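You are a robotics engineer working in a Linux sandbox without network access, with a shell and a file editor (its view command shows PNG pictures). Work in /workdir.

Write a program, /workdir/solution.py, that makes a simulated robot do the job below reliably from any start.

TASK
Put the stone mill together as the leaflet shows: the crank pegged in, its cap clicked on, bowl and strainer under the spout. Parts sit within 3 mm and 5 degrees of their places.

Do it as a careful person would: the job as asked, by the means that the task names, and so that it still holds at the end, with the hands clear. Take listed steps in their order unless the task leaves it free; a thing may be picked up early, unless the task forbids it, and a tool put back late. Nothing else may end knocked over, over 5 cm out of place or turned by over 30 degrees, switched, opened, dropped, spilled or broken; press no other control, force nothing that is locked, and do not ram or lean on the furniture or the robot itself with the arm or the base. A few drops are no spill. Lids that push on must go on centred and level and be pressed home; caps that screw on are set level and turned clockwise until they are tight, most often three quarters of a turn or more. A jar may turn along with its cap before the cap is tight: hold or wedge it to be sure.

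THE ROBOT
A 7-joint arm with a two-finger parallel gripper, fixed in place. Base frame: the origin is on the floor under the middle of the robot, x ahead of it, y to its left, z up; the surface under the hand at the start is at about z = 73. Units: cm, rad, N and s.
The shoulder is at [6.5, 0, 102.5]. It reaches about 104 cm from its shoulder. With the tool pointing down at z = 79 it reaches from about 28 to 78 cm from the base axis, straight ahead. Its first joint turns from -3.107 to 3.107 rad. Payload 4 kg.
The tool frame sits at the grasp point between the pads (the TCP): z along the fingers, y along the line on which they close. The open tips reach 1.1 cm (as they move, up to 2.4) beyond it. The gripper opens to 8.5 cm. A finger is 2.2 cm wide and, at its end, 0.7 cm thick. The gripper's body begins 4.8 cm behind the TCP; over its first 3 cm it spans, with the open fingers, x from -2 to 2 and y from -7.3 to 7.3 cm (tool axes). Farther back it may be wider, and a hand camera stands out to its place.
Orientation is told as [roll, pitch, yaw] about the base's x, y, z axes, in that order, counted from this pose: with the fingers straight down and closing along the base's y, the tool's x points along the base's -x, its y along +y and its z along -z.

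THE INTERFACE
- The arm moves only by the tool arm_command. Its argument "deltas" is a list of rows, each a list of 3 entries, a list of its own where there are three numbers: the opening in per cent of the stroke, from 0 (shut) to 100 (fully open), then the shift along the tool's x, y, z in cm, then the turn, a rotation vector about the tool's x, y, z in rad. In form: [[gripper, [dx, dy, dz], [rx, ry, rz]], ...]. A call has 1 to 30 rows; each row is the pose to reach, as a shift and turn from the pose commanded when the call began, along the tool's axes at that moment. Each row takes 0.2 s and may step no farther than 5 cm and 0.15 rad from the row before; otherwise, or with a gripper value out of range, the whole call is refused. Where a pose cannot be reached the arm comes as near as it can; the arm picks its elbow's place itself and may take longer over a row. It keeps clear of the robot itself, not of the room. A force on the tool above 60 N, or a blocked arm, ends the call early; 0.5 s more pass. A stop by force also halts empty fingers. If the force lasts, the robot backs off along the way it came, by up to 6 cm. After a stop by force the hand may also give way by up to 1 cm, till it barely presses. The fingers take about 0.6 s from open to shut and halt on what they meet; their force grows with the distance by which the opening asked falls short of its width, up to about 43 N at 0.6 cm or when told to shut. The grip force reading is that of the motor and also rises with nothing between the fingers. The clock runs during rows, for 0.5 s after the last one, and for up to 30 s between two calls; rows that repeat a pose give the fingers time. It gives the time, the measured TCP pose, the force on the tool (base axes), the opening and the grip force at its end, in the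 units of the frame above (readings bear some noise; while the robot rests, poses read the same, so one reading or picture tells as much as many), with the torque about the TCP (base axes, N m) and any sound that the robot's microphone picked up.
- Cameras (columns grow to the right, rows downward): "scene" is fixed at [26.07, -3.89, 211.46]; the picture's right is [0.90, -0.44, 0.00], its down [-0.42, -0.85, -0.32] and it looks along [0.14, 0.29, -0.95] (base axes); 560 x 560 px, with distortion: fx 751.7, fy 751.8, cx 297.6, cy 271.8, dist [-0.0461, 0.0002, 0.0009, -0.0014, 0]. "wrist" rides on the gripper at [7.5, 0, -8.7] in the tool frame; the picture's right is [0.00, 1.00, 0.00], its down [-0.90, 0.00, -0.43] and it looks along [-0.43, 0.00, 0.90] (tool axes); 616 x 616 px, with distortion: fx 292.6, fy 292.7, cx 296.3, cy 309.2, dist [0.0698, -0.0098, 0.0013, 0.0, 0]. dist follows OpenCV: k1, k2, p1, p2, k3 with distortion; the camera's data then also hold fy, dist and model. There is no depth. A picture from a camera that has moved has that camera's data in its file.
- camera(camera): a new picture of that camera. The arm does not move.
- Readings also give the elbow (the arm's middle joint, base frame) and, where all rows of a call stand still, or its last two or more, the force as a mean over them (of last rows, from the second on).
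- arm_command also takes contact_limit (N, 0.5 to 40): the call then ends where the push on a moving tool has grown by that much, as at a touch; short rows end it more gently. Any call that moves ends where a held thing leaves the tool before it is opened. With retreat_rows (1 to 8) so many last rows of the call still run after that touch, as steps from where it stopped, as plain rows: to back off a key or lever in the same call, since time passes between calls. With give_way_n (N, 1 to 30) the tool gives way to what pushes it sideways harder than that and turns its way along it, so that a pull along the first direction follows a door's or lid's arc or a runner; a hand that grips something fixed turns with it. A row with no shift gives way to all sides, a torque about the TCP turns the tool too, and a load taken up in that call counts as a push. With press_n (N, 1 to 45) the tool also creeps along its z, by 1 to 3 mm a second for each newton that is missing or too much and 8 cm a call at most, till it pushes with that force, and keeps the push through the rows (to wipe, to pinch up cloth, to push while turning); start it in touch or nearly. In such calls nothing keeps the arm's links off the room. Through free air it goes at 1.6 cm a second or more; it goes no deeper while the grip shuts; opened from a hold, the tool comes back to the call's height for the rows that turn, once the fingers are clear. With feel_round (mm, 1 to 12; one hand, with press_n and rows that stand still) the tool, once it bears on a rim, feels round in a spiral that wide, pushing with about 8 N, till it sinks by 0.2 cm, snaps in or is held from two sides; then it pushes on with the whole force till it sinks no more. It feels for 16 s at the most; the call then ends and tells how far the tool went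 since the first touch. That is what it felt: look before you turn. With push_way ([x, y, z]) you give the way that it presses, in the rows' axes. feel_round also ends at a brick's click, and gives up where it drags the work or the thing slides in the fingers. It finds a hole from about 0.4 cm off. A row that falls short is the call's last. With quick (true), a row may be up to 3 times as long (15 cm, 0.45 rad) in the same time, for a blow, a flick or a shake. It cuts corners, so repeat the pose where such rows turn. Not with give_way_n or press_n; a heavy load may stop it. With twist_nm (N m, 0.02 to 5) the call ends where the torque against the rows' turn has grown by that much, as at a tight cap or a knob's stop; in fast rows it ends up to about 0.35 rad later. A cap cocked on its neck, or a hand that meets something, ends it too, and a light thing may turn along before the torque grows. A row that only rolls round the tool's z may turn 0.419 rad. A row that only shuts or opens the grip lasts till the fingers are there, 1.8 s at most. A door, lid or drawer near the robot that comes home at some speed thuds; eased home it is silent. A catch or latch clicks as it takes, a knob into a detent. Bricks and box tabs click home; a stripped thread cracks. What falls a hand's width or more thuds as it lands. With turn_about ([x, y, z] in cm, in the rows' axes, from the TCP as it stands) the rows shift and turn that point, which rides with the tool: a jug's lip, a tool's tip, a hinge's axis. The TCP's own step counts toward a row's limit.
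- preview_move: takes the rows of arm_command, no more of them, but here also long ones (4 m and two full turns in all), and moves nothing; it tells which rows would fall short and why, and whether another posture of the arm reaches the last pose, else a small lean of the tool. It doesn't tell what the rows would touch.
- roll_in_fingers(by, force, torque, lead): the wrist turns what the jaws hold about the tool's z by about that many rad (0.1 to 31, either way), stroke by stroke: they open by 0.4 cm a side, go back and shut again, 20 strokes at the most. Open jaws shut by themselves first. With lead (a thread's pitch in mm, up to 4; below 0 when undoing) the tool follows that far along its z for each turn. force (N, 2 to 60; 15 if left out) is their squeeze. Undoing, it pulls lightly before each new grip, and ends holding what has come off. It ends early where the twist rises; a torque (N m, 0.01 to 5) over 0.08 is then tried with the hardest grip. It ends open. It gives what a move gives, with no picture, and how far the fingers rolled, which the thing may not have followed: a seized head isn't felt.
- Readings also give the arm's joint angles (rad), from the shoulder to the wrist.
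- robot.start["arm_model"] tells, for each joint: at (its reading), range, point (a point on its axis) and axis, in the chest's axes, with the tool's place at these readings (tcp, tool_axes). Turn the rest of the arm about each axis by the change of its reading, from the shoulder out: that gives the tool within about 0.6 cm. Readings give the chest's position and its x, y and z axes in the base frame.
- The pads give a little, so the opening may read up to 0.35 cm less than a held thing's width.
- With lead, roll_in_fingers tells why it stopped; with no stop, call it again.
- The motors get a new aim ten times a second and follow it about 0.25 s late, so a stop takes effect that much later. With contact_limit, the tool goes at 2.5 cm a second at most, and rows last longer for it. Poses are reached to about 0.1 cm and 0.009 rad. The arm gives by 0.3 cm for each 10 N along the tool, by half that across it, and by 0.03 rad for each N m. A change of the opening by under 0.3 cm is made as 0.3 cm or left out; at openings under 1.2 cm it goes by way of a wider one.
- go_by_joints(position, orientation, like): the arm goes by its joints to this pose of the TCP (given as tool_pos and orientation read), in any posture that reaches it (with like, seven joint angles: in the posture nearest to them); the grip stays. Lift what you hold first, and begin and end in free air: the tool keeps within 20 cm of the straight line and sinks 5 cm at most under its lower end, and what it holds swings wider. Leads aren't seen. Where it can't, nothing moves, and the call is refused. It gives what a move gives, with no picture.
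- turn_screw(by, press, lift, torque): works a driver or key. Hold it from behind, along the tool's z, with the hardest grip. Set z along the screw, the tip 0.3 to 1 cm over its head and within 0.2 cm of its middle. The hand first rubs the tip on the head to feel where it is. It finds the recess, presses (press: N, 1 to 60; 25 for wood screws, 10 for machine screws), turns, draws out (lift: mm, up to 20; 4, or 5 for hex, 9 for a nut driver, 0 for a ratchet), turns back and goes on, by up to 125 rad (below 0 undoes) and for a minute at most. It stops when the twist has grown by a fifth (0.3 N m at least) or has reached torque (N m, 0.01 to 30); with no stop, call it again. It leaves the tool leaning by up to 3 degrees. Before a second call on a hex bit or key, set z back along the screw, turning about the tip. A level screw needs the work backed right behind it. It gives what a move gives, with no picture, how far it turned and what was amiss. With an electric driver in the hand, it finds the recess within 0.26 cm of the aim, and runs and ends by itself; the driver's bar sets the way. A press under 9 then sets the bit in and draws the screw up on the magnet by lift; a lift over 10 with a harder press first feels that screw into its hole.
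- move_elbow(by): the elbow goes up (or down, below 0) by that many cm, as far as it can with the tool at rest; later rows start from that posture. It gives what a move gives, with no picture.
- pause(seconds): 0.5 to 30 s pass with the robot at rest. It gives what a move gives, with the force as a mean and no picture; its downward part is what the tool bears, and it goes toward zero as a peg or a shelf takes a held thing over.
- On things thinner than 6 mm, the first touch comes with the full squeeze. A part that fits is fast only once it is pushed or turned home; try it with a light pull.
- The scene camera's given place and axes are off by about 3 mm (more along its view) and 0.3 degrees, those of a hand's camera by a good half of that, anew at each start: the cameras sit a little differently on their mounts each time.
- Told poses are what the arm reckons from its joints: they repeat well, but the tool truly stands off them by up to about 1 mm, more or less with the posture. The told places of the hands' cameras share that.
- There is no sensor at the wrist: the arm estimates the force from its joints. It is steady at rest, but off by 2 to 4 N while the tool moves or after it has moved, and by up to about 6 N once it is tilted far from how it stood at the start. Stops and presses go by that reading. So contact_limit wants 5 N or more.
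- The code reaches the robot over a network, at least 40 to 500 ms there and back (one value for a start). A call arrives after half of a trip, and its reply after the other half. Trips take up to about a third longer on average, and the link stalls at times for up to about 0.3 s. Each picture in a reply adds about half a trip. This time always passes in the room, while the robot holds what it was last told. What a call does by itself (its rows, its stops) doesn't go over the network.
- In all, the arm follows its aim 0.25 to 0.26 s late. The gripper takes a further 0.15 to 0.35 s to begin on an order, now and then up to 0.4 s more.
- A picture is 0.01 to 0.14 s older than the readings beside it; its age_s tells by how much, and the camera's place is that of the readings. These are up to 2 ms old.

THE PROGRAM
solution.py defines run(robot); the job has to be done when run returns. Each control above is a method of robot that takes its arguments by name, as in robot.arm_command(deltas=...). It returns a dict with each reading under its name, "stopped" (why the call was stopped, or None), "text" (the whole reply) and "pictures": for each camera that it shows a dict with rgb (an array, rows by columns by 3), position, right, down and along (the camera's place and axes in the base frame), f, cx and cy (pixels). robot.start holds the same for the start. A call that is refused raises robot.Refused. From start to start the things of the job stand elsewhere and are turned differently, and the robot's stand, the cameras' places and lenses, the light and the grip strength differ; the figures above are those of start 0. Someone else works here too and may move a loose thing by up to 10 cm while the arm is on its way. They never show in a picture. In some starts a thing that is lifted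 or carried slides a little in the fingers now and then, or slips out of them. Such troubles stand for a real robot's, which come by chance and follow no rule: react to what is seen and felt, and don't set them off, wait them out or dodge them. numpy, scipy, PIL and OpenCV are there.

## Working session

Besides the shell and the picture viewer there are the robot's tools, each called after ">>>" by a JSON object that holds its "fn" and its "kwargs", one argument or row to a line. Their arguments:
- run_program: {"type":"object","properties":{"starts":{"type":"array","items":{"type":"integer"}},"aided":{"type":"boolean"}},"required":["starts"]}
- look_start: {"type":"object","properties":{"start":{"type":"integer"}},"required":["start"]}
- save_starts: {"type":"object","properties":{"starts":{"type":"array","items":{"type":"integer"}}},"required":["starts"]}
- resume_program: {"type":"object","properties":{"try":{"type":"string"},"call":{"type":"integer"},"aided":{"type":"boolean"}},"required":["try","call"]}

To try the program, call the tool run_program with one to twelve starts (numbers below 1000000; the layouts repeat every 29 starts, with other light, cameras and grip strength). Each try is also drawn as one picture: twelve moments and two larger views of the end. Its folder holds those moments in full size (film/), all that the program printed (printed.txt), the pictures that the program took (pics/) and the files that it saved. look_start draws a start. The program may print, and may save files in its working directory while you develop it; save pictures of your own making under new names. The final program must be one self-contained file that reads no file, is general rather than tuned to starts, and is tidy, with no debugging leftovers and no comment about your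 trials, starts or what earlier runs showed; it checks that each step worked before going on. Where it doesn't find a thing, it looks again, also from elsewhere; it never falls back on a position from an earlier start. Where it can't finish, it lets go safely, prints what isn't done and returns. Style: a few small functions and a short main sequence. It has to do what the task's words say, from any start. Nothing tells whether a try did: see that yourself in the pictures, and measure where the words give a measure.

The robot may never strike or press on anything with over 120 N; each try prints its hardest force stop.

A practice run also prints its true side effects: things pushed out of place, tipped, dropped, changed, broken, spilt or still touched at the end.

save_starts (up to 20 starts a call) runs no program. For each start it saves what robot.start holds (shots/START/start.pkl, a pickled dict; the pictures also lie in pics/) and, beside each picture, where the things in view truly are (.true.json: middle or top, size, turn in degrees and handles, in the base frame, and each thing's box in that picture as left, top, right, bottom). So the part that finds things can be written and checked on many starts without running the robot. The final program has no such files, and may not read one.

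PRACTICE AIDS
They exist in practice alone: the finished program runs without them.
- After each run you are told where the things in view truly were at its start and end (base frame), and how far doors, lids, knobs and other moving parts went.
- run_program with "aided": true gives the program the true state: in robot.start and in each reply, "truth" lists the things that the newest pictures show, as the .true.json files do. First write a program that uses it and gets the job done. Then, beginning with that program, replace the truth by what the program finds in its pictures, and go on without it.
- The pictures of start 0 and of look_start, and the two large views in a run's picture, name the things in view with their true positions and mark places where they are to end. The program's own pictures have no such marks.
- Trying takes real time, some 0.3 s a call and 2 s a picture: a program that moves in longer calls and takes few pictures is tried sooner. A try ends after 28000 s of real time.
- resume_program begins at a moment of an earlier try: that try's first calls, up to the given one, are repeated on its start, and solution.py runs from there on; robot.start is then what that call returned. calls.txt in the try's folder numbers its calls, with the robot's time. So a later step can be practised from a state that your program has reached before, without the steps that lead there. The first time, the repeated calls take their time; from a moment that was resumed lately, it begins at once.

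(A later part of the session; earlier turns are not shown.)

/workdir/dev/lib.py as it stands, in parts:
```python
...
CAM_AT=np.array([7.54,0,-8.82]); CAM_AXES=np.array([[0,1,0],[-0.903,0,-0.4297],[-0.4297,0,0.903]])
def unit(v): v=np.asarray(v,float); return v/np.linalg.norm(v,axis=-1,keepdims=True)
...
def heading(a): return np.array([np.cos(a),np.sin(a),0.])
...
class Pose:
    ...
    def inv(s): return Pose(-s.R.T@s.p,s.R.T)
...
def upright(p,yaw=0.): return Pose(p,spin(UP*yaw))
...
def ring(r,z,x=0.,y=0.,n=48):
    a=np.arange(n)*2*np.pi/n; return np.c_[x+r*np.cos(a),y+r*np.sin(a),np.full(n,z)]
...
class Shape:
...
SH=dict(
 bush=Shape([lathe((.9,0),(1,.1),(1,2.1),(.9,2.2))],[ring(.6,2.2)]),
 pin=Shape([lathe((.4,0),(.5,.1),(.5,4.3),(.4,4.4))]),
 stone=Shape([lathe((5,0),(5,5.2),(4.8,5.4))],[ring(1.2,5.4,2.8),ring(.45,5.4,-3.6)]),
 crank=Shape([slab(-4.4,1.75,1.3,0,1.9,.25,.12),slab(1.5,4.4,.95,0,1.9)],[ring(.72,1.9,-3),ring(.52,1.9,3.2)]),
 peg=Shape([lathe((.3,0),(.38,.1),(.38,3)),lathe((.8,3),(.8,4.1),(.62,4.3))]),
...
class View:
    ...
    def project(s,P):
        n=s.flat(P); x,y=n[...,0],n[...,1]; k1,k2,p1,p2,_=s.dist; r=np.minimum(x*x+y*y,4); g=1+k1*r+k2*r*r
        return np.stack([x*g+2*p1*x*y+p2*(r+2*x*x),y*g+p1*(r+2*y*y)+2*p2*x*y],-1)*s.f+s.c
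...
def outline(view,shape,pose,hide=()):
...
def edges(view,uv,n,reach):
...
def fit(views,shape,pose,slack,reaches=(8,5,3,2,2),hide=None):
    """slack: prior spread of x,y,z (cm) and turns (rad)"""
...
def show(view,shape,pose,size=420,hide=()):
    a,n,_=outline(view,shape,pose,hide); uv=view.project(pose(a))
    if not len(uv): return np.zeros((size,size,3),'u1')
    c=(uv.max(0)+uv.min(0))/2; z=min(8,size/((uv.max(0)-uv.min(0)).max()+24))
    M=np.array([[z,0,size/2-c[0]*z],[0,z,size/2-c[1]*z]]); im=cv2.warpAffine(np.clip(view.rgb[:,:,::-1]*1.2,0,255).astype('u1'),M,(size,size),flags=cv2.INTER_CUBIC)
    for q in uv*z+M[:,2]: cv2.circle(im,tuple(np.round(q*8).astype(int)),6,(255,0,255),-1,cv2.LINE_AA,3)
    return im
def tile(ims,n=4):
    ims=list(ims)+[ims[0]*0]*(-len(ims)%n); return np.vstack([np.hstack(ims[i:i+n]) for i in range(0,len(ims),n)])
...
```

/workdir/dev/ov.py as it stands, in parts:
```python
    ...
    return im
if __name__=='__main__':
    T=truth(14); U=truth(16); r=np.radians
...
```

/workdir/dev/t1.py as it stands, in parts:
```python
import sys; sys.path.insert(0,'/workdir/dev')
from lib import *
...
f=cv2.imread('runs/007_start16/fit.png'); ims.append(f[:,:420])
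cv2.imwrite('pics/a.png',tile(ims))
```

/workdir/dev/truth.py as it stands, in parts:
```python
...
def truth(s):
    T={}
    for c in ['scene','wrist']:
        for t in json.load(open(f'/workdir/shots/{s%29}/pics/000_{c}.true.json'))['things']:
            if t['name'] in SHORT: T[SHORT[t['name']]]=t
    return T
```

>>> {"fn": "run_program", "kwargs": {
  "starts": [29,30,31,32,33,34,35,36,37,38],
  "aided": true
}}

```text
start 29: the program ran to its end; ended at 28 s after 16 calls; force stops 0; side effects: none; picture: runs/008_start29/film.png
truly, at the start (base frame, cm): mill bed middle [49.1, 40.1, 78.9], turned -49.0 degrees; bronze bush middle [42.6, 16.1, 74.1], turned 60.0 degrees; pivot pin middle [19.8, 47.4, 75.6], turned -42.0 degrees; upper millstone middle [38.4, 63.6, 75.7], turned 175.0 degrees; crank arm middle [23.5, 26.7, 74.0], turned 156.0 degrees; locking peg middle [17.9, 34.3, 75.1], turned 3.0 degrees; crank spindle middle [26.1, 41.9, 77.7], turned -42.0 degrees; crank grip middle [38.7, 19.6, 75.5], turned -168.0 degrees; bean hopper middle [10.4, 43.1, 75.3], turned -134.0 degrees; soy milk bowl middle [69.2, 14.7, 75.1], turned -1.0 degrees; strainer middle [51.9, 10.4, 74.4], turned -148.0 degrees; spindle cap middle [47.2, 23.2, 73.7], turned 10.0 degrees; peg block middle [25.0, 42.8, 74.2], turned -42.0 degrees; red cake box lid flap middle [16.9, 54.2, 73.1], turned to 0.0 degrees (shut 90.0, open 0.0)
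truly, at the end (base frame, cm): mill bed middle [49.1, 40.1, 78.9], turned -49.0 degrees; bronze bush middle [42.6, 16.1, 74.1], turned 60.0 degrees; pivot pin middle [19.8, 47.4, 75.6], turned -42.0 degrees; upper millstone middle [38.4, 63.6, 75.7], turned 175.0 degrees; crank arm middle [23.5, 26.7, 74.0], turned 156.0 degrees; locking peg middle [17.9, 34.3, 75.1], turned 3.0 degrees; crank spindle middle [26.1, 41.9, 77.7], turned -42.0 degrees; crank grip middle [38.7, 19.6, 75.5], turned -168.0 degrees; bean hopper middle [10.4, 43.1, 75.3], turned -134.0 degrees; soy milk bowl middle [69.2, 14.7, 75.1], turned -1.0 degrees; strainer middle [51.9, 10.4, 74.4], turned -148.0 degrees; spindle cap middle [47.2, 23.2, 73.7], turned 10.0 degrees; peg block middle [25.0, 42.8, 74.2], turned -42.0 degrees; mill leaflet middle [78.9, 49.5, 86.3], turned -40.0 degrees; red cake box lid flap middle [16.9, 54.2, 73.1], turned to 0.0 degrees (shut 90.0, open 0.0); red cake box left lid wing middle [16.8, 67.2, 73.1], turned to 0.0 degrees (shut 90.0, open 0.0)
truly, parts that move: red cake box lid flap turns from 90 (shut) to 0 (open) degrees: 0 at the start, 0 to 0 on the way, 0 at the end; red cake box right lid wing turns from 90 (shut) to 0 (open) degrees: 0 at the start, 0 to 0 on the way, 0 at the end; red cake box lid turns from 90 (shut) to 0 (open) degrees: 0 at the start, 0 to 0 on the way, 0 at the end; red cake box left lid wing turns from 90 (shut) to 0 (open) degrees: 0 at the start, 0 to 0 on the way, 0 at the end
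None [1.269, -0.25, -0.047, 2.087, -0.04, 0.869, 0.052] 6.3
[0.74, 0.784, -0.206, 1.107, 0.154, 1.264, 1.475]

start 30: the program ran to its end; ended at 30 s after 16 calls; force stops 0; side effects: none; picture: runs/008_start30/film.png
truly, at the start (base frame, cm): mill bed middle [49.0, 47.7, 78.9], turned -52.0 degrees; bronze bush middle [33.2, 38.7, 74.1], turned -51.0 degrees; pivot pin middle [18.2, 51.5, 75.6], turned -45.0 degrees; upper millstone middle [32.5, 69.6, 75.7], turned 122.0 degrees; crank arm middle [33.8, 27.4, 74.0], turned -81.0 degrees; locking peg middle [23.4, 58.0, 75.1], turned 165.0 degrees; crank spindle middle [24.2, 45.5, 77.7], turned -45.0 degrees; crank grip middle [54.3, 23.1, 75.5], turned 59.0 degrees; bean hopper middle [13.8, 53.6, 75.5], turned 120.0 degrees; soy milk bowl middle [68.8, 31.3, 75.1], turned -83.0 degrees; strainer middle [51.8, 11.5, 74.4], turned 132.0 degrees; spindle cap middle [48.3, 21.2, 73.7], turned -135.0 degrees; peg block middle [23.2, 46.5, 74.2], turned -45.0 degrees
truly, at the end (base frame, cm): mill bed middle [49.0, 47.7, 78.9], turned -52.0 degrees; bronze bush middle [33.2, 38.7, 74.1], turned -51.0 degrees; pivot pin middle [18.2, 51.5, 75.6], turned -45.0 degrees; upper millstone middle [32.5, 69.6, 75.7], turned 122.0 degrees; crank arm middle [33.8, 27.4, 74.0], turned -81.0 degrees; locking peg middle [23.4, 58.0, 75.1], turned 165.0 degrees; crank spindle middle [24.2, 45.5, 77.7], turned -45.0 degrees; crank grip middle [54.3, 23.1, 75.5], turned 59.0 degrees; bean hopper middle [13.8, 53.6, 75.5], turned 120.0 degrees; soy milk bowl middle [68.8, 31.3, 75.1], turned -83.0 degrees; strainer middle [51.8, 11.5, 74.4], turned 132.0 degrees; spindle cap middle [48.3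, 21.2, 73.7], turned -135.0 degrees; peg block middle [23.2, 46.5, 74.2], turned -45.0 degrees; mill leaflet middle [71.2, 63.9, 86.3], turned -48.0 degrees; red cake box lid flap middle [12.0, 56.7, 73.2], turned to -0.0 degrees (shut 90.0, open 0.0); red cake box left lid wing middle [13.9, 69.6, 73.2], turned to 0.0 degrees (shut 90.0, open 0.0)
truly, parts that move: red cake box lid flap turns from 90 (shut) to 0 (open) degrees: -0 at the start, -0 to -0 on the way, -0 at the end; red cake box right lid wing turns from 90 (shut) to 0 (open) degrees: 0 at the start, 0 to 0 on the way, 0 at the end; red cake box left lid wing turns from 90 (shut) to 0 (open) degrees: 0 at the start, 0 to 0 on the way, 0 at the end; red cake box lid turns from 90 (shut) to 0 (open) degrees: 0 at the start, 0 to 0 on the way, 0 at the end
None [1.34, -0.248, -0.061, 2.086, -0.04, 0.871, 0.058] 7.7
[0.885, 0.955, -0.099, 0.745, 0.082, 1.447, 1.539]

start 31: the program ran to its end; ended at 30 s after 16 calls; force stops 0; side effects: none; picture: runs/008_start31/film.png
truly, at the start (base frame, cm): mill bed middle [68.9, -13.6, 78.9], turned -91.0 degrees; bronze bush middle [53.1, -13.1, 74.1], turned 74.0 degrees; pivot pin middle [44.6, 19.9, 75.6], turned -92.0 degrees; upper millstone middle [73.3, 15.1, 75.7], turned -82.0 degrees; crank arm middle [45.7, -4.4, 74.0], turned 71.0 degrees; locking peg middle [51.3, 2.2, 75.1], turned -27.0 degrees; crank spindle middle [44.3, 11.5, 77.7], turned -92.0 degrees; crank grip middle [55.7, 12.3, 75.5], turned -118.0 degrees; bean hopper middle [45.8, 27.5, 75.6], turned -145.0 degrees; soy milk bowl middle [71.5, -39.5, 75.1], turned -68.0 degrees; strainer middle [48.4, -33.5, 74.4], turned 85.0 degrees; spindle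 cap middle [59.7, -34.6, 73.7], turned -134.0 degrees; peg block middle [44.3, 12.9, 74.2], turned -92.0 degrees
truly, at the end (base frame, cm): mill bed middle [68.9, -13.6, 78.9], turned -91.0 degrees; bronze bush middle [53.1, -13.1, 74.1], turned 74.0 degrees; pivot pin middle [44.6, 19.9, 75.6], turned -92.0 degrees; upper millstone middle [73.3, 15.1, 75.7], turned -82.0 degrees; crank arm middle [45.7, -4.4, 74.0], turned 71.0 degrees; locking peg middle [51.3, 2.2, 75.1], turned -27.0 degrees; crank spindle middle [44.3, 11.5, 77.7], turned -92.0 degrees; crank grip middle [55.7, 12.3, 75.5], turned -118.0 degrees; bean hopper middle [45.8, 27.5, 75.6], turned -145.0 degrees; soy milk bowl middle [71.5, -39.5, 75.1], turned -68.0 degrees; strainer middle [48.4, -33.5, 74.4], turned 85.0 degrees; spindle cap middle [59.7, -34.6, 73.7], turned -134.0 degrees; mill leaflet middle [94.2, -0.6, 86.3], turned -93.0 degrees; peg block middle [44.3, 12.9, 74.2], turned -92.0 degrees; red cake box lid flap middle [48.3, 26.6, 73.1], turned to -0.0 degrees (shut 90.0, open 0.0)
truly, parts that move: red cake box lid flap turns from 90 (shut) to 0 (open) degrees: -0 at the start, -0 to -0 on the way, -0 at the end; red cake box right lid wing turns from 90 (shut) to 0 (open) degrees: 0 at the start, 0 to 0 on the way, 0 at the end; red cake box lid turns from 90 (shut) to 0 (open) degrees: -0 at the start, -0 to -0 on the way, -0 at the end; red cake box left lid wing turns from 90 (shut) to 0 (open) degrees: 0 at the start, 0 to 0 on the way, 0 at the end
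None [0.368, -0.25, -0.009, 2.091, -0.007, 0.867, 0.01] 8.8
[-0.171, 0.888, -0.099, 0.881, 0.079, 1.37, 1.527]

start 32: the program ran to its end; ended at 33 s after 16 calls; force stops 0; side effects: none; picture: runs/008_start32/film.png
truly, at the start (base frame, cm): mill bed middle [54.8, 44.3, 78.9], turned -45.0 degrees; bronze bush middle [36.5, 45.0, 74.1], turned -17.0 degrees; pivot pin middle [27.1, 44.9, 75.6], turned -43.0 degrees; upper millstone middle [40.0, 63.5, 75.7], turned -125.0 degrees; crank arm middle [60.2, 20.9, 74.0], turned -109.0 degrees; locking peg middle [31.6, 26.1, 75.1], turned -125.0 degrees; crank spindle middle [33.2, 39.2, 77.7], turned -43.0 degrees; crank grip middle [47.4, 16.9, 75.5], turned -42.0 degrees; bean hopper middle [20.7, 49.8, 75.6], turned -80.0 degrees; soy milk bowl middle [78.1, 16.9, 75.1], turned 31.0 degrees; strainer middle [66.6, 3.8, 74.4], turned 159.0 degrees; spindle cap middle [29.1, 32.0, 73.7], turned 118.0 degrees
truly, at the end (base frame, cm): mill bed middle [54.8, 44.3, 78.9], turned -45.0 degrees; bronze bush middle [36.5, 45.0, 74.1], turned -17.0 degrees; pivot pin middle [27.1, 44.9, 75.6], turned -43.0 degrees; upper millstone middle [40.0, 63.5, 75.7], turned -125.0 degrees; crank arm middle [60.2, 20.9, 74.0], turned -109.0 degrees; locking peg middle [31.6, 26.1, 75.1], turned -125.0 degrees; crank spindle middle [33.2, 39.2, 77.7], turned -43.0 degrees; crank grip middle [47.4, 16.9, 75.5], turned -42.0 degrees; bean hopper middle [20.7, 49.8, 75.6], turned -80.0 degrees; soy milk bowl middle [78.1, 16.9, 75.1], turned 31.0 degrees; strainer middle [66.6, 3.8, 74.4], turned 159.0 degrees; spindle cap middle [29.1, 32.0, 73.7], turned 118.0 degrees; peg block middle [32.2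, 40.1, 74.2], turned -43.0 degrees; mill leaflet middle [81.9, 55.5, 86.3], turned -47.0 degrees; red cake box lid flap middle [23.9, 54.4, 73.1], turned to -0.0 degrees (shut 90.0, open 0.0); yellow mooncake middle [29.7, 76.8, 74.9], turned 6.0 degrees
truly, parts that move: red cake box right lid wing turns from 90 (shut) to 0 (open) degrees: 0 at the start, 0 to 0 on the way, 0 at the end; red cake box lid flap turns from 90 (shut) to 0 (open) degrees: -0 at the start, -0 to -0 on the way, -0 at the end; red cake box lid turns from 90 (shut) to 0 (open) degrees: -0 at the start, -0 to -0 on the way, -0 at the end
None [1.258, -0.251, -0.058, 2.091, -0.026, 0.866, 0.037] 7.9
[0.792, 0.963, -0.079, 0.723, 0.063, 1.452, 1.545]

start 33: the program ran to its end; ended at 33 s after 16 calls; force stops 0; side effects: none; picture: runs/008_start33/film.png
truly, at the start (base frame, cm): mill bed middle [54.6, 38.0, 78.9], turned -46.0 degrees; bronze bush middle [49.7, 19.7, 74.1], turned 58.0 degrees; pivot pin middle [31.6, 39.9, 75.6], turned -41.0 degrees; upper millstone middle [43.4, 62.7, 75.7], turned 76.0 degrees; crank arm middle [33.7, 25.9, 74.0], turned -59.0 degrees; locking peg middle [36.9, 55.7, 75.1], turned 170.0 degrees; crank spindle middle [38.0, 34.4, 77.7], turned -41.0 degrees; crank grip middle [45.1, 14.5, 75.5], turned 138.0 degrees; bean hopper middle [16.9, 42.4, 75.3], turned -23.0 degrees; soy milk bowl middle [77.6, 21.8, 75.1], turned 58.0 degrees; strainer middle [63.1, 8.3, 74.4], turned -111.0 degrees; spindle cap middle [38.8, 18.9, 73.7], turned -110.0 degrees; peg block middle [36.9, 35.3, 74.2], turned -41.0 degrees; red cake box lid flap middle [24.0, 54.2, 73.1], turned to 0.0 degrees (shut 90.0, open 0.0); red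 cake box right lid wing middle [11.0, 54.3, 73.1], turned to 0.0 degrees (shut 90.0, open 0.0); red cake box lid middle [17.2, 61.0, 73.1], turned to 0.0 degrees (shut 90.0, open 0.0)
truly, at the end (base frame, cm): mill bed middle [54.6, 38.0, 78.9], turned -46.0 degrees; bronze bush middle [49.7, 19.7, 74.1], turned 58.0 degrees; pivot pin middle [31.6, 39.9, 75.6], turned -41.0 degrees; upper millstone middle [43.4, 62.7, 75.7], turned 76.0 degrees; crank arm middle [33.7, 25.9, 74.0], turned -59.0 degrees; locking peg middle [36.9, 55.7, 75.1], turned 170.0 degrees; crank spindle middle [38.0, 34.4, 77.7], turned -41.0 degrees; crank grip middle [45.1, 14.5, 75.5], turned 138.0 degrees; soy milk bowl middle [77.6, 21.8, 75.1], turned 58.0 degrees; strainer middle [63.1, 8.3, 74.4], turned -111.0 degrees; spindle cap middle [38.8, 18.9, 73.7], turned -110.0 degrees; peg block middle [36.9, 35.3, 74.2], turned -41.0 degrees; mill leaflet middle [79.2, 48.4, 86.3], turned -38.0 degrees; red cake box lid flap middle [24.0, 54.2, 73.1], turned to 0.0 degrees (shut 90.0, open 0.0); red cake box left lid wing middle [23.8, 67.2, 73.1], turned to 0.0 degrees (shut 90.0, open 0.0); red cake box lid middle [17.2, 61.0, 73.1], turned to 0.0 degrees (shut 90.0, open 0.0)
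truly, parts that move: red cake box lid flap turns from 90 (shut) to 0 (open) degrees: 0 at the start, 0 to 0 on the way, 0 at the end; red cake box right lid wing turns from 90 (shut) to 0 (open) degrees: 0 at the start, 0 to 0 on the way, 0 at the end; red cake box lid turns from 90 (shut) to 0 (open) degrees: 0 at the start, 0 to 0 on the way, 0 at the end; red cake box left lid wing turns from 90 (shut) to 0 (open) degrees: 0 at the start, 0 to 0 on the way, 0 at the end
None [1.204, -0.253, -0.037, 2.094, -0.024, 0.862, 0.037] 6.7
[0.672, 0.836, -0.178, 0.998, 0.138, 1.316, 1.491]

start 34: the program ran to its end; ended at 24 s after 16 calls; force stops 0; side effects: none; picture: runs/008_start34/film.png
truly, at the start (base frame, cm): mill bed middle [60.4, 32.1, 78.9], turned -137.0 degrees; bronze bush middle [31.8, 40.2, 74.1], turned 12.0 degrees; pivot pin middle [25.4, 38.1, 75.6], turned -44.0 degrees; upper millstone middle [39.7, 48.3, 75.7], turned -85.0 degrees; crank arm middle [41.7, 19.9, 74.0], turned -108.0 degrees; locking peg middle [31.7, 56.1, 75.1], turned 167.0 degrees; crank spindle middle [31.5, 32.3, 77.7], turned -44.0 degrees; crank grip middle [46.6, 38.0, 75.5], turned -153.0 degrees; bean hopper middle [23.4, 27.4, 75.3], turned 26.0 degrees; soy milk bowl middle [73.7, 18.5, 75.1], turned 125.0 degrees; strainer middle [54.3, 3.0, 74.4], turned -15.0 degrees; spindle cap middle [67.8, 12.3, 73.7], turned 42.0 degrees; red cake box right lid wing middle [11.0, 47.3, 73.1], turned to 0.0 degrees (shut 90.0, open 0.0); red cake box right back ear middle [2.9, 54.0, 73.1], turned to 0.0 degrees (shut 90.0, open 0.0); red cake box lid flap middle [24.0, 47.1, 73.1], turned to 0.0 degrees (shut 90.0, open 0.0); red cake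 box lid middle [17.2, 53.9, 73.1], turned to 0.0 degrees (shut 90.0, open 0.0)
truly, at the end (base frame, cm): mill bed middle [60.4, 32.1, 78.9], turned -137.0 degrees; bronze bush middle [31.8, 40.2, 74.1], turned 12.0 degrees; pivot pin middle [25.4, 38.1, 75.6], turned -44.0 degrees; upper millstone middle [39.7, 48.3, 75.7], turned -85.0 degrees; crank arm middle [41.7, 19.9, 74.0], turned -108.0 degrees; locking peg middle [31.7, 56.1, 75.1], turned 167.0 degrees; crank spindle middle [31.5, 32.3, 77.7], turned -44.0 degrees; crank grip middle [46.6, 38.0, 75.5], turned -153.0 degrees; bean hopper middle [23.4, 27.4, 75.3], turned 26.0 degrees; soy milk bowl middle [73.7, 18.5, 75.1], turned 125.0 degrees; strainer middle [54.3, 3.0, 74.4], turned -15.0 degrees; spindle cap middle [67.8, 12.3, 73.7], turned 42.0 degrees; mill leaflet middle [79.3, 51.1, 86.3], turned -45.0 degrees; peg block middle [30.5, 33.2, 74.2], turned -44.0 degrees
truly, parts that move: red cake box right lid wing turns from 90 (shut) to 0 (open) degrees: 0 at the start, 0 to 0 on the way, 0 at the end; red cake box right back ear turns from 90 (shut) to 0 (open) degrees: 0 at the start, 0 to 0 on the way, 0 at the end; red cake box lid flap turns from 90 (shut) to 0 (open) degrees: 0 at the start, 0 to 0 on the way, 0 at the end; red cake box lid turns from 90 (shut) to 0 (open) degrees: 0 at the start, 0 to 0 on the way, 0 at the end; red cake box left lid wing turns from 90 (shut) to 0 (open) degrees: 0 at the start, 0 to 0 on the way, 0 at the end
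None [1.052, -0.251, -0.056, 2.089, -0.028, 0.867, 0.038] 5.5
[0.572, 1.066, 0.105, 0.497, -0.089, 1.576, 1.593]

start 35: the program ran to its end; ended at 27 s after 16 calls; force stops 0; side effects: none; picture: runs/008_start35/film.png
truly, at the start (base frame, cm): mill bed middle [61.6, 30.8, 78.9], turned -44.0 degrees; bronze bush middle [37.9, 19.9, 74.1], turned 60.0 degrees; pivot pin middle [22.3, 41.4, 75.6], turned -45.0 degrees; upper millstone middle [43.8, 53.5, 75.7], turned -44.0 degrees; crank arm middle [45.9, 43.3, 74.0], turned 46.0 degrees; locking peg middle [35.9, 45.7, 75.1], turned 155.0 degrees; crank spindle middle [28.2, 35.4, 77.7], turned -45.0 degrees; crank grip middle [48.5, 22.2, 75.5], turned -84.0 degrees; bean hopper middle [39.7, 27.3, 75.3], turned 100.0 degrees; soy milk bowl middle [80.8, 14.6, 75.1], turned -88.0 degrees; strainer middle [57.7, 1.4, 74.4], turned 7.0 degrees; spindle cap middle [59.0, 15.3, 73.7], turned -113.0 degrees; peg block middle [27.2, 36.4, 74.2], turned -45.0 degrees
truly, at the end (base frame, cm): mill bed middle [61.6, 30.8, 78.9], turned -44.0 degrees; bronze bush middle [37.9, 19.9, 74.1], turned 60.0 degrees; pivot pin middle [22.3, 41.4, 75.6], turned -45.0 degrees; upper millstone middle [43.8, 53.5, 75.7], turned -44.0 degrees; crank arm middle [45.9, 43.3, 74.0], turned 46.0 degrees; locking peg middle [35.9, 45.7, 75.1], turned 155.0 degrees; crank spindle middle [28.2, 35.4, 77.7], turned -45.0 degrees; crank grip middle [48.5, 22.2, 75.5], turned -84.0 degrees; bean hopper middle [39.7, 27.3, 75.3], turned 100.0 degrees; soy milk bowl middle [80.8, 14.6, 75.1], turned -88.0 degrees; strainer middle [57.7, 1.4, 74.4], turned 7.0 degrees; spindle cap middle [59.0, 15.3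, 73.7], turned -113.0 degrees; mill leaflet middle [65.0, 61.3, 86.3], turned -48.0 degrees; peg block middle [27.2, 36.4, 74.2], turned -45.0 degrees; red cake box lid flap middle [20.5, 50.6, 73.1], turned to 0.0 degrees (shut 90.0, open 0.0)
truly, parts that move: red cake box lid flap turns from 90 (shut) to 0 (open) degrees: 0 at the start, 0 to 0 on the way, 0 at the end; red cake box right lid wing turns from 90 (shut) to 0 (open) degrees: 0 at the start, 0 to 0 on the way, 0 at the end; red cake box lid turns from 90 (shut) to 0 (open) degrees: 0 at the start, 0 to 0 on the way, 0 at the end; red cake box left lid wing turns from 90 (shut) to 0 (open) degrees: 0 at the start, 0 to 0 on the way, 0 at the end
None [1.028, -0.251, -0.052, 2.091, -0.031, 0.866, 0.045] 7.8
[0.522, 0.857, -0.157, 0.955, 0.12, 1.337, 1.506]

start 36: the program ran to its end; ended at 30 s after 16 calls; force stops 0; side effects: none; picture: runs/008_start36/film.png
truly, at the start (base frame, cm): mill bed middle [55.6, 35.7, 78.9], turned -63.0 degrees; bronze bush middle [41.3, 19.1, 74.1], turned -52.0 degrees; pivot pin middle [21.1, 42.2, 75.6], turned -39.0 degrees; upper millstone middle [40.3, 60.0, 75.7], turned -17.0 degrees; crank arm middle [34.2, 25.8, 74.0], turned 53.0 degrees; locking peg middle [33.8, 46.2, 75.1], turned 19.0 degrees; crank spindle middle [27.6, 36.9, 77.7], turned -39.0 degrees; crank grip middle [17.5, 31.4, 75.5], turned 121.0 degrees; bean hopper middle [6.6, 45.6, 75.6], turned -60.0 degrees; soy milk bowl middle [72.4, 8.0, 75.1], turned 138.0 degrees; strainer middle [50.7, 9.1, 74.4], turned 76.0 degrees; spindle cap middle [64.6, 15.8, 73.7], turned -101.0 degrees; peg block middle [26.5, 37.8, 74.2], turned -39.0 degrees
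truly, at the end (base frame, cm): mill bed middle [55.6, 35.7, 78.9], turned -63.0 degrees; bronze bush middle [41.3, 19.1, 74.1], turned -52.0 degrees; pivot pin middle [21.1, 42.2, 75.6], turned -39.0 degrees; upper millstone middle [40.3, 60.0, 75.7], turned -17.0 degrees; crank arm middle [34.2, 25.8, 74.0], turned 53.0 degrees; locking peg middle [33.8, 46.2, 75.1], turned 19.0 degrees; crank spindle middle [27.6, 36.9, 77.7], turned -39.0 degrees; crank grip middle [17.5, 31.4, 75.5], turned 121.0 degrees; bean hopper middle [6.6, 45.6, 75.6], turned -60.0 degrees; soy milk bowl middle [72.4, 8.0, 75.1], turned 138.0 degrees; strainer middle [50.7, 9.1, 74.4], turned 76.0 degrees; spindle cap middle [64.6, 15.8, 73.7], turned -101.0 degrees; mill leaflet middle [76.5, 50.7, 86.3], turned -46.0 degrees; peg block middle [26.5, 37.8, 74.2], turned -39.0 degrees
truly, parts that move: red cake box lid flap turns from 90 (shut) to 0 (open) degrees: 0 at the start, 0 to 0 on the way, 0 at the end; red cake box right lid wing turns from 90 (shut) to 0 (open) degrees: 0 at the start, 0 to 0 on the way, 0 at the end; red cake box lid turns from 90 (shut) to 0 (open) degrees: -0 at the start, -0 to -0 on the way, -0 at the end; red cake box left lid wing turns from 90 (shut) to 0 (open) degrees: 0 at the start, 0 to 0 on the way, 0 at the end
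None [1.15, -0.251, -0.049, 2.091, -0.03, 0.867, 0.04] 7.9
[0.641, 0.853, -0.159, 0.96, 0.119, 1.333, 1.504]

start 37: the program ran to its end; ended at 29 s after 16 calls; force stops 0; side effects: none; picture: runs/008_start37/film.png
truly, at the start (base frame, cm): mill bed middle [50.3, 8.0, 78.9], turned -90.0 degrees; bronze bush middle [33.6, -0.8, 74.1], turned -6.0 degrees; pivot pin middle [33.9, 33.4, 75.6], turned -81.0 degrees; upper millstone middle [47.5, 30.6, 75.7], turned 72.0 degrees; crank arm middle [30.3, -12.4, 74.0], turned 169.0 degrees; locking peg middle [59.3, 32.2, 75.1], turned 64.0 degrees; crank spindle middle [35.2, 25.1, 77.7], turned -81.0 degrees; crank grip middle [51.7, -12.2, 75.5], turned -7.0 degrees; bean hopper middle [31.5, 10.1, 75.3], turned 21.0 degrees; soy milk bowl middle [65.4, -19.6, 75.1], turned -17.0 degrees; strainer middle [33.3, -24.9, 74.4], turned -83.0 degrees; spindle cap middle [49.2, -16.6, 73.7], turned 67.0 degrees; peg block middle [35.0, 26.5, 74.2], turned -81.0 degrees; red cake box lid flap middle [40.3, 41.3, 73.1], turned to 0.0 degrees (shut 90.0, open 0.0); red cake box right lid wing middle [31.2, 50.6, 73.1], turned to 0.0 degrees (shut 90.0, open 0.0); red cake box lid middle [40.3, 50.9, 73.1], turned to 0.0 degrees (shut 90.0, open 0.0)
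truly, at the end (base frame, cm): mill bed middle [50.3, 8.0, 78.9], turned -90.0 degrees; bronze bush middle [33.6, -0.8, 74.1], turned -6.0 degrees; pivot pin middle [33.9, 33.4, 75.6], turned -81.0 degrees; upper millstone middle [47.5, 30.6, 75.7], turned 72.0 degrees; crank arm middle [30.3, -12.4, 74.0], turned 169.0 degrees; locking peg middle [59.3, 32.2, 75.1], turned 64.0 degrees; crank spindle middle [35.2, 25.1, 77.7], turned -81.0 degrees; crank grip middle [51.7, -12.2, 75.5], turned -7.0 degrees; bean hopper middle [31.5, 10.1, 75.3], turned 21.0 degrees; soy milk bowl middle [65.4, -19.6, 75.1], turned -17.0 degrees; strainer middle [33.3, -24.9, 74.4], turned -83.0 degrees; spindle cap middle [49.2, -16.6, 73.7], turned 67.0 degrees; peg block middle [35.0, 26.5, 74.2], turned -81.0 degrees; mill leaflet middle [75.9, 17.6, 86.3], turned -86.0 degrees; red cake box lid flap middle [40.3, 41.3, 73.1], turned to 0.0 degrees (shut 90.0, open 0.0); red cake box left lid wing middle [49.4, 50.6, 73.1], turned to 0.0 degrees (shut 90.0, open 0.0)
truly, parts that move: red cake box lid flap turns from 90 (shut) to 0 (open) degrees: 0 at the start, 0 to 0 on the way, 0 at the end; red cake box right lid wing turns from 90 (shut) to 0 (open) degrees: 0 at the start, 0 to 0 on the way, 0 at the end; red cake box lid turns from 90 (shut) to 0 (open) degrees: 0 at the start, 0 to 0 on the way, 0 at the end; red cake box left lid wing turns from 90 (shut) to 0 (open) degrees: 0 at the start, 0 to 0 on the way, 0 at the end
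None [0.67, -0.253, -0.073, 2.093, -0.042, 0.864, 0.052] 6.8
[0.089, 0.51, -0.304, 1.639, 0.176, 1.018, 1.412]

start 38: the program ran to its end; ended at 26 s after 16 calls; force stops 0; side effects: none; picture: runs/008_start38/film.png
truly, at the start (base frame, cm): mill bed middle [49.8, 48.8, 78.9], turned -43.0 degrees; bronze bush middle [29.6, 34.1, 74.1], turned 48.0 degrees; pivot pin middle [18.2, 51.5, 75.6], turned -45.0 degrees; upper millstone middle [33.1, 70.6, 75.7], turned 3.0 degrees; crank arm middle [47.8, 27.5, 74.0], turned -57.0 degrees; locking peg middle [27.5, 61.0, 75.1], turned -85.0 degrees; crank spindle middle [24.2, 45.5, 77.7], turned -45.0 degrees; crank grip middle [45.4, 17.3, 75.5], turned -169.0 degrees; bean hopper middle [10.7, 49.5, 75.3], turned -145.0 degrees; soy milk bowl middle [66.4, 30.1, 75.1], turned -163.0 degrees; strainer middle [60.9, 10.1, 74.4], turned 38.0 degrees; spindle cap middle [58.0, 25.3, 73.7], turned -161.0 degrees; peg block middle [23.2, 46.5, 74.2], turned -45.0 degrees; red cake box right lid wing middle [3.9, 61.4, 73.1], turned to 0.0 degrees (shut 90.0, open 0.0)
truly, at the end (base frame, cm): mill bed middle [49.8, 48.8, 78.9], turned -43.0 degrees; bronze bush middle [29.6, 34.1, 74.1], turned 48.0 degrees; pivot pin middle [18.2, 51.5, 75.6], turned -45.0 degrees; upper millstone middle [33.1, 70.6, 75.7], turned 3.0 degrees; crank arm middle [47.8, 27.5, 74.0], turned -57.0 degrees; locking peg middle [27.5, 61.0, 75.1], turned -85.0 degrees; crank spindle middle [24.2, 45.5, 77.7], turned -45.0 degrees; crank grip middle [45.4, 17.3, 75.5], turned -169.0 degrees; bean hopper middle [10.7, 49.5, 75.3], turned -145.0 degrees; soy milk bowl middle [66.4, 30.1, 75.1], turned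 -163.0 degrees; strainer middle [60.9, 10.1, 74.4], turned 38.0 degrees; spindle cap middle [58.0, 25.3, 73.7], turned -161.0 degrees; mill leaflet middle [64.3, 69.3, 86.3], turned -52.0 degrees; peg block middle [23.2, 46.5, 74.2], turned -45.0 degrees; red cake box lid flap middle [16.9, 61.2, 73.1], turned to 0.0 degrees (shut 90.0, open 0.0); red cake box left lid wing middle [16.8, 74.3, 73.1], turned to 0.0 degrees (shut 90.0, open 0.0)
truly, parts that move: red cake box right lid wing turns from 90 (shut) to 0 (open) degrees: 0 at the start, 0 to 0 on the way, 0 at the end; red cake box lid flap turns from 90 (shut) to 0 (open) degrees: 0 at the start, 0 to 0 on the way, 0 at the end; red cake box lid turns from 90 (shut) to 0 (open) degrees: 0 at the start, 0 to 0 on the way, 0 at the end; red cake box left lid wing turns from 90 (shut) to 0 (open) degrees: 0 at the start, 0 to 0 on the way, 0 at the end
None [1.333, -0.248, -0.073, 2.087, -0.038, 0.869, 0.047] 4.8
[0.899, 0.965, -0.07, 0.719, 0.061, 1.456, 1.546]
```

```bash
cd /workdir
cat > dev/t2.py <<'EOF'
import sys; sys.path.insert(0,'/workdir/dev')
from lib import *; from truth import *
from scipy.optimize import least_squares
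def padshape(w,hw=1.1,th=.75,tip=1.1,r=.15,gap=0.):
    out=[]
    for s in (-1,1):
        c=np.vstack([ring(r,0,x,tip-r,16) for x in (-hw+r,hw-r)]+[[[-hw,tip-3.75,0],[hw,tip-3.75,0]]])
        out.append(np.vstack([np.c_[c[:,0],np.full(len(c),s*(w/2+gap+y)),c[:,1]] for y in (0,th)]))
    return Shape(out)
def usable(a,w):  # drop the top end and the back
    return (a[:,2]>-2.3)&((abs(a[:,1])<w/2+.3)|(a[:,2]>.55))
if __name__=='__main__':
    data=[]
    for s in range(29,39):
        L=pickle.load(open(f'runs/008_start{s}/log.pkl','rb'))
        vs=[View(l[0]) for l in L]; w=L[0][1]
        x=np.array([1.1,.75,1.0,.15,0.]); d=np.zeros(3)
        for it,reach in enumerate((7,4,2,2)):
            obs=[]
            for v in vs:
                sh=padshape(w,*x); pose=v.tool*Pose(d); a,n,i=outline(v,sh,pose); k=usable(a,w); a,n,i=a[k],n[k],i[k]; uv=v.project(pose(a)); off,st=edges(v,uv,n,reach)
                obs.append((uv+off[:,None]*n)[st>8])
            obs=np.vstack(obs); v=vs[0]
            def res(q):
                sh=padshape(w,*q[:5]); pose=v.tool*Pose(q[5:]); r=[]
                for pts in sh.solids:
                    poly=cv2.convexHull(v.project(pose(pts)).astype('f4'))[:,0].astype(float); e=np.roll(poly,-1,0)-poly; n=unit(np.c_[e[:,1],-e[:,0]]+1e-12); r.append((obs@n.T-(poly*n).sum(1)).max(1))
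                return np.r_[np.min(r,0),(q[0]-1.1)*300,(q[2]-1.0)*300,q[4]*300]
            o=least_squares(res,np.r_[x,d],loss='cauchy',f_scale=.4,diff_step=None,x_scale=.1,jac=lambda q:np.column_stack([(res(q+e*.005)-res(q-e*.005))/.01 for e in np.eye(8)])); x,d=o.x[:5],o.x[5:]
        print(s,w,x,d,np.median(abs(o.fun)))
    cv2.imwrite('pics/a.png',np.hstack([show(vs[5],Shape([p]),vs[5].tool*Pose(d),700) for p in padshape(w,*x).solids]))
EOF
python3 dev/t2.py
```

```text
29 8.5 [1.099 0.653 1.    0.49  0.   ] [ 0.078 -0.171 -0.339] 0.054529414691273814
30 8.53 [ 1.101  0.665  1.     0.482 -0.   ] [-0.094 -0.085  0.504] 0.09448132557616873
31 8.53 [ 1.101  0.658  1.     0.486 -0.   ] [-0.074 -0.204  0.462] 0.06210891717202571
32 8.51 [1.322 0.586 1.    0.499 0.   ] [ 0.171  0.039 -0.272] 0.0564458652059443
33 8.53 [ 1.1    0.657  1.     0.492 -0.   ] [-0.004 -0.023  0.529] 0.08187407797505841
34 8.51 [ 1.1    0.66   1.     0.495 -0.   ] [ 0.232 -0.185  0.04 ] 0.1504398966796998
35 8.51 [ 1.105  0.663  1.     0.496 -0.   ] [ 0.092 -0.184  0.052] 0.1182645164082885
36 8.53 [1.1   0.663 1.    0.488 0.   ] [-0.013  0.058  0.209] 0.12951658321220805
37 8.53 [1.098 0.652 1.    0.488 0.   ] [ 0.004 -0.12   0.023] 0.06394058817932091
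38 8.5 [ 1.101  0.618  1.     0.487 -0.   ] [-0.041 -0.107  0.248] 0.12236269297650892
```

View /workdir/pics/a.png

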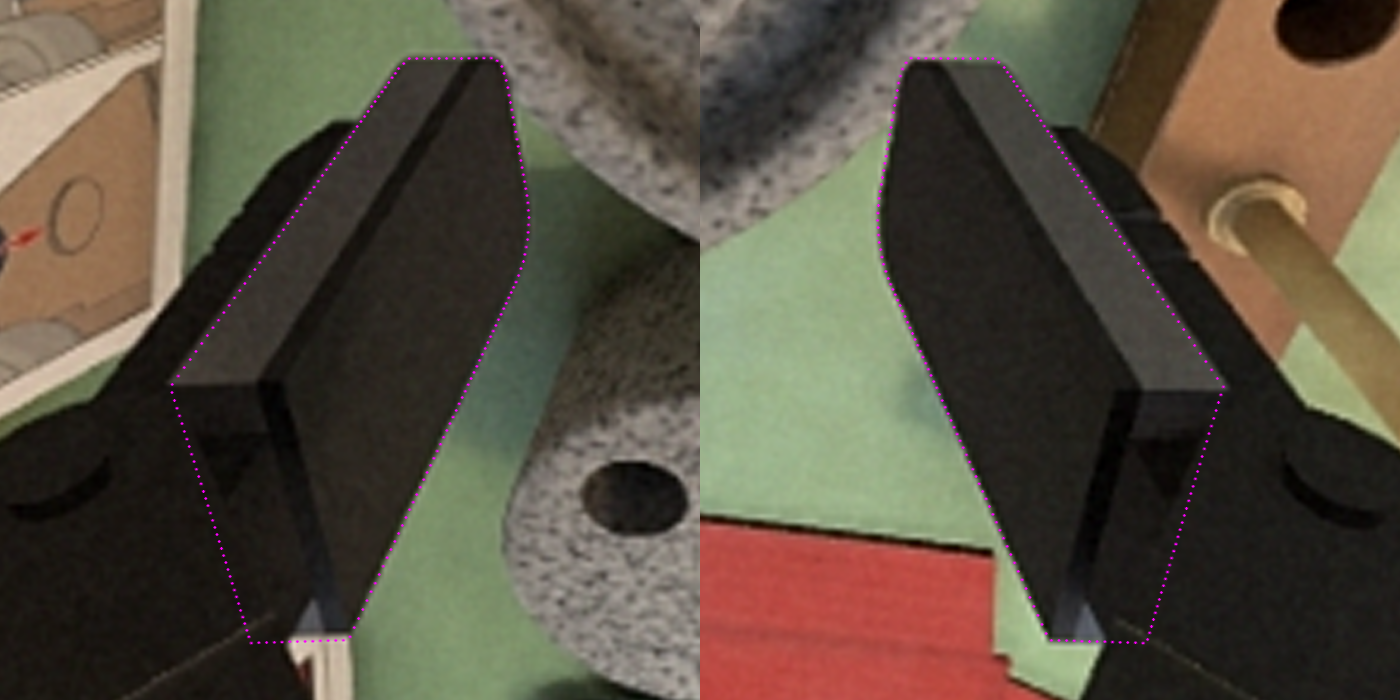

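```bash
cd /workdir; cat > dev/t3.py <<'EOF'
import sys; sys.path.insert(0,'/workdir/dev')
from t2 import *
MOUNT=Pose(CAM_AT,CAM_AXES.T)
def blinds(v,w):
    out=[]
    for s in (-1,1):
        out.append(v.tool([[x,s*(w/2+y),z] for x in (-1.4,1.4) for y,z in ((0,1.3),(1.2,1.3),(0,-2.7),(3,-2.7))]))
        out.append(v.tool([[x,s*(w/2+y),z] for x in (-2,2) for y,z in ((0,-2.6),(3.5,-2),(-1,-7),(6,-7))]))
    out.append(v.tool([[x,y,z] for x in (-2,2.2) for y in (-7,7) for z in (-4.8,-7)]))
    return out
def calib(vs,w):
    sh=padshape(w,1.1,.66,1.1,.49)
    loc=[]
    for v in vs:
        u=View(v.pic); u.cam=MOUNT; loc.append(u)
    hide=[np.array([[x,s*(w/2+y),z] for x in (-.8,.8) for y in (.7,2) for z in (.1,-3)]) for s in (-1,1)]+[np.array([[x,y,z] for x in (-2,2) for y in (-7,7) for z in (-2.55,-4)])*1.0 for s in (1,)]
    hide=hide[:2]+[np.array([[x,s*(w/2+y),z] for x in (-1.1,1.1) for y in (0,2) for z in (-2.6,-4)]) for s in (-1,1)]
    p,q=fit(loc,sh,Pose([0,0,0]),[.3,.3,.4,.003,.003,.003],(8,5,3,2,2),lambda v:hide)
    return p,q
if __name__=='__main__':
  ims=[]
  top=Shape([],[ring(5,11.8),ring(1.03,11.8)])
  for s in range(29,39):
    L=pickle.load(open(f'runs/008_start{s}/log.pkl','rb')); w=L[0][1]
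    p,q=calib([View(l[0]) for l in L[:5]],w); cam=p.inv()*MOUNT
    t=truth(s)['bed']; yaw=np.radians(t['yaw']); b=upright(np.array([*t['centre'][:2],73])-5.4*heading(yaw),yaw)
    print(s,p.p,Rot.from_matrix(p.R).as_rotvec(),round(q,2))
    for mode in ('told','cmd'):
        R=[]
        for l in L[5:]:
            v=View(l[0]); 
            if mode=='cmd': v.tool=Pose(l[4],l[5])
            v.cam=v.tool*cam
            f,q=fit([v],top,b,[.5,.5,.5,0,0,0],hide=lambda v:blinds(v,w)); R.append(f.p-b.p)
        print('   ',mode,*R,round(q,2),'spread',np.std(R,0))
    if s<33: ims.append(show(v,SH['bed'],f,800,blinds(v,w)))
  cv2.imwrite('pics/a.png',tile(ims[:2],2))
EOF
python3 dev/t3.py
```

```text
29 [ 0.08  -0.172 -0.44 ] [ 0. -0. -0.] 0.97
    told [-0.09   0.095 -0.007] [-0.079 -0.024 -0.002] [ 0.008 -0.042 -0.01 ] 0.94 spread [0.044 0.061 0.003]
    cmd [-0.044  0.138 -0.005] [-0.072  0.116 -0.066] [-0.06   0.044 -0.069] 0.93 spread [0.011 0.04  0.029]
30 [-0.093 -0.084  0.408] [ 0.002  0.    -0.   ] 0.98
    told [-0.01   0.182 -0.107] [-0.032  0.133 -0.099] [ 0.019  0.116 -0.063] 0.95 spread [0.021 0.028 0.019]
    cmd [-0.072  0.198 -0.068] [-0.068  0.121 -0.049] [-0.07   0.127 -0.054] 0.95 spread [0.001 0.035 0.008]
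31 [-0.074 -0.203  0.366] [0.001 0.    0.   ] 1.0
    told [-0.066  0.136 -0.167] [-0.137 -0.008 -0.118] [-0.046 -0.067 -0.123] 0.96 spread [0.039 0.085 0.022]
    cmd [ 0.082  0.119 -0.154] [-0.014  0.086 -0.141] [-0.034  0.055 -0.132] 0.95 spread [0.051 0.026 0.009]
32 [-0.047  0.039 -0.366] [ 0.  0. -0.] 1.0
    told [-0.027  0.163 -0.166] [-0.056  0.066 -0.101] [ 0.018  0.08  -0.111] 0.97 spread [0.03  0.043 0.029]
    cmd [-0.005  0.137 -0.097] [-0.035  0.021 -0.095] [-0.023 -0.007 -0.122] 0.97 spread [0.013 0.062 0.012]
33 [-0.004 -0.023  0.427] [-0.001  0.     0.001] 0.98
    told [-0.081  0.187 -0.085] [-0.074  0.127 -0.052] [-0.018  0.144 -0.025] 0.95 spread [0.028 0.025 0.025]
    cmd [ 0.012  0.1   -0.022] [-0.012  0.11  -0.03 ] [-0.112  0.167 -0.076] 0.96 spread [0.053 0.03  0.024]
34 [ 0.229 -0.184 -0.057] [ 0.002 -0.    -0.   ] 1.0
    told [ 0.062  0.105 -0.092] [ 0.022  0.018 -0.047] [ 0.116 -0.033 -0.078] 0.95 spread [0.039 0.057 0.018]
    cmd [ 0.017  0.015 -0.122] [ 0.023 -0.022 -0.108] [ 0.011 -0.035 -0.132] 0.95 spread [0.005 0.021 0.01 ]
35 [ 0.088 -0.185 -0.043] [ 0.002  0.    -0.001] 0.99
    told [-0.108  0.16  -0.105] [-0.14   0.128 -0.1  ] [-0.114  0.069 -0.142] 0.92 spread [0.014 0.038 0.019]
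    cmd [-0.077  0.065 -0.139] [-0.071  0.069 -0.131] [-0.09   0.047 -0.123] 0.93 spread [0.008 0.009 0.007]
36 [-0.017  0.057  0.111] [ 0.001  0.    -0.001] 0.97
    told [-0.053  0.132 -0.041] [-0.074  0.047 -0.047] [-0.007  0.032 -0.026] 0.94 spread [0.028 0.044 0.009]
    cmd [-0.124  0.161 -0.018] [-0.103  0.143 -0.094] [-0.073  0.146 -0.097] 0.94 spread [0.021 0.008 0.037]
37 [ 0.004 -0.119 -0.08 ] [ 0.001 -0.     0.   ] 0.99
    told [ 0.019  0.158 -0.084] [-0.033  0.098 -0.083] [ 0.024  0.064 -0.076] 0.96 spread [0.026 0.039 0.004]
    cmd [-0.028  0.142 -0.083] [ 0.003  0.215 -0.11 ] [-0.047  0.16  -0.064] 0.96 spread [0.021 0.031 0.019]
38 [-0.044 -0.101  0.145] [-0.001 -0.     0.003] 0.99
    told [-0.123  0.116 -0.128] [-0.082  0.037 -0.144] [-0.003  0.057 -0.117] 0.97 spread [0.05  0.033 0.011]
    cmd [-0.234  0.107 -0.159] [-0.138  0.042 -0.191] [-0.142  0.038 -0.191] 0.96 spread [0.044 0.032 0.015]
```

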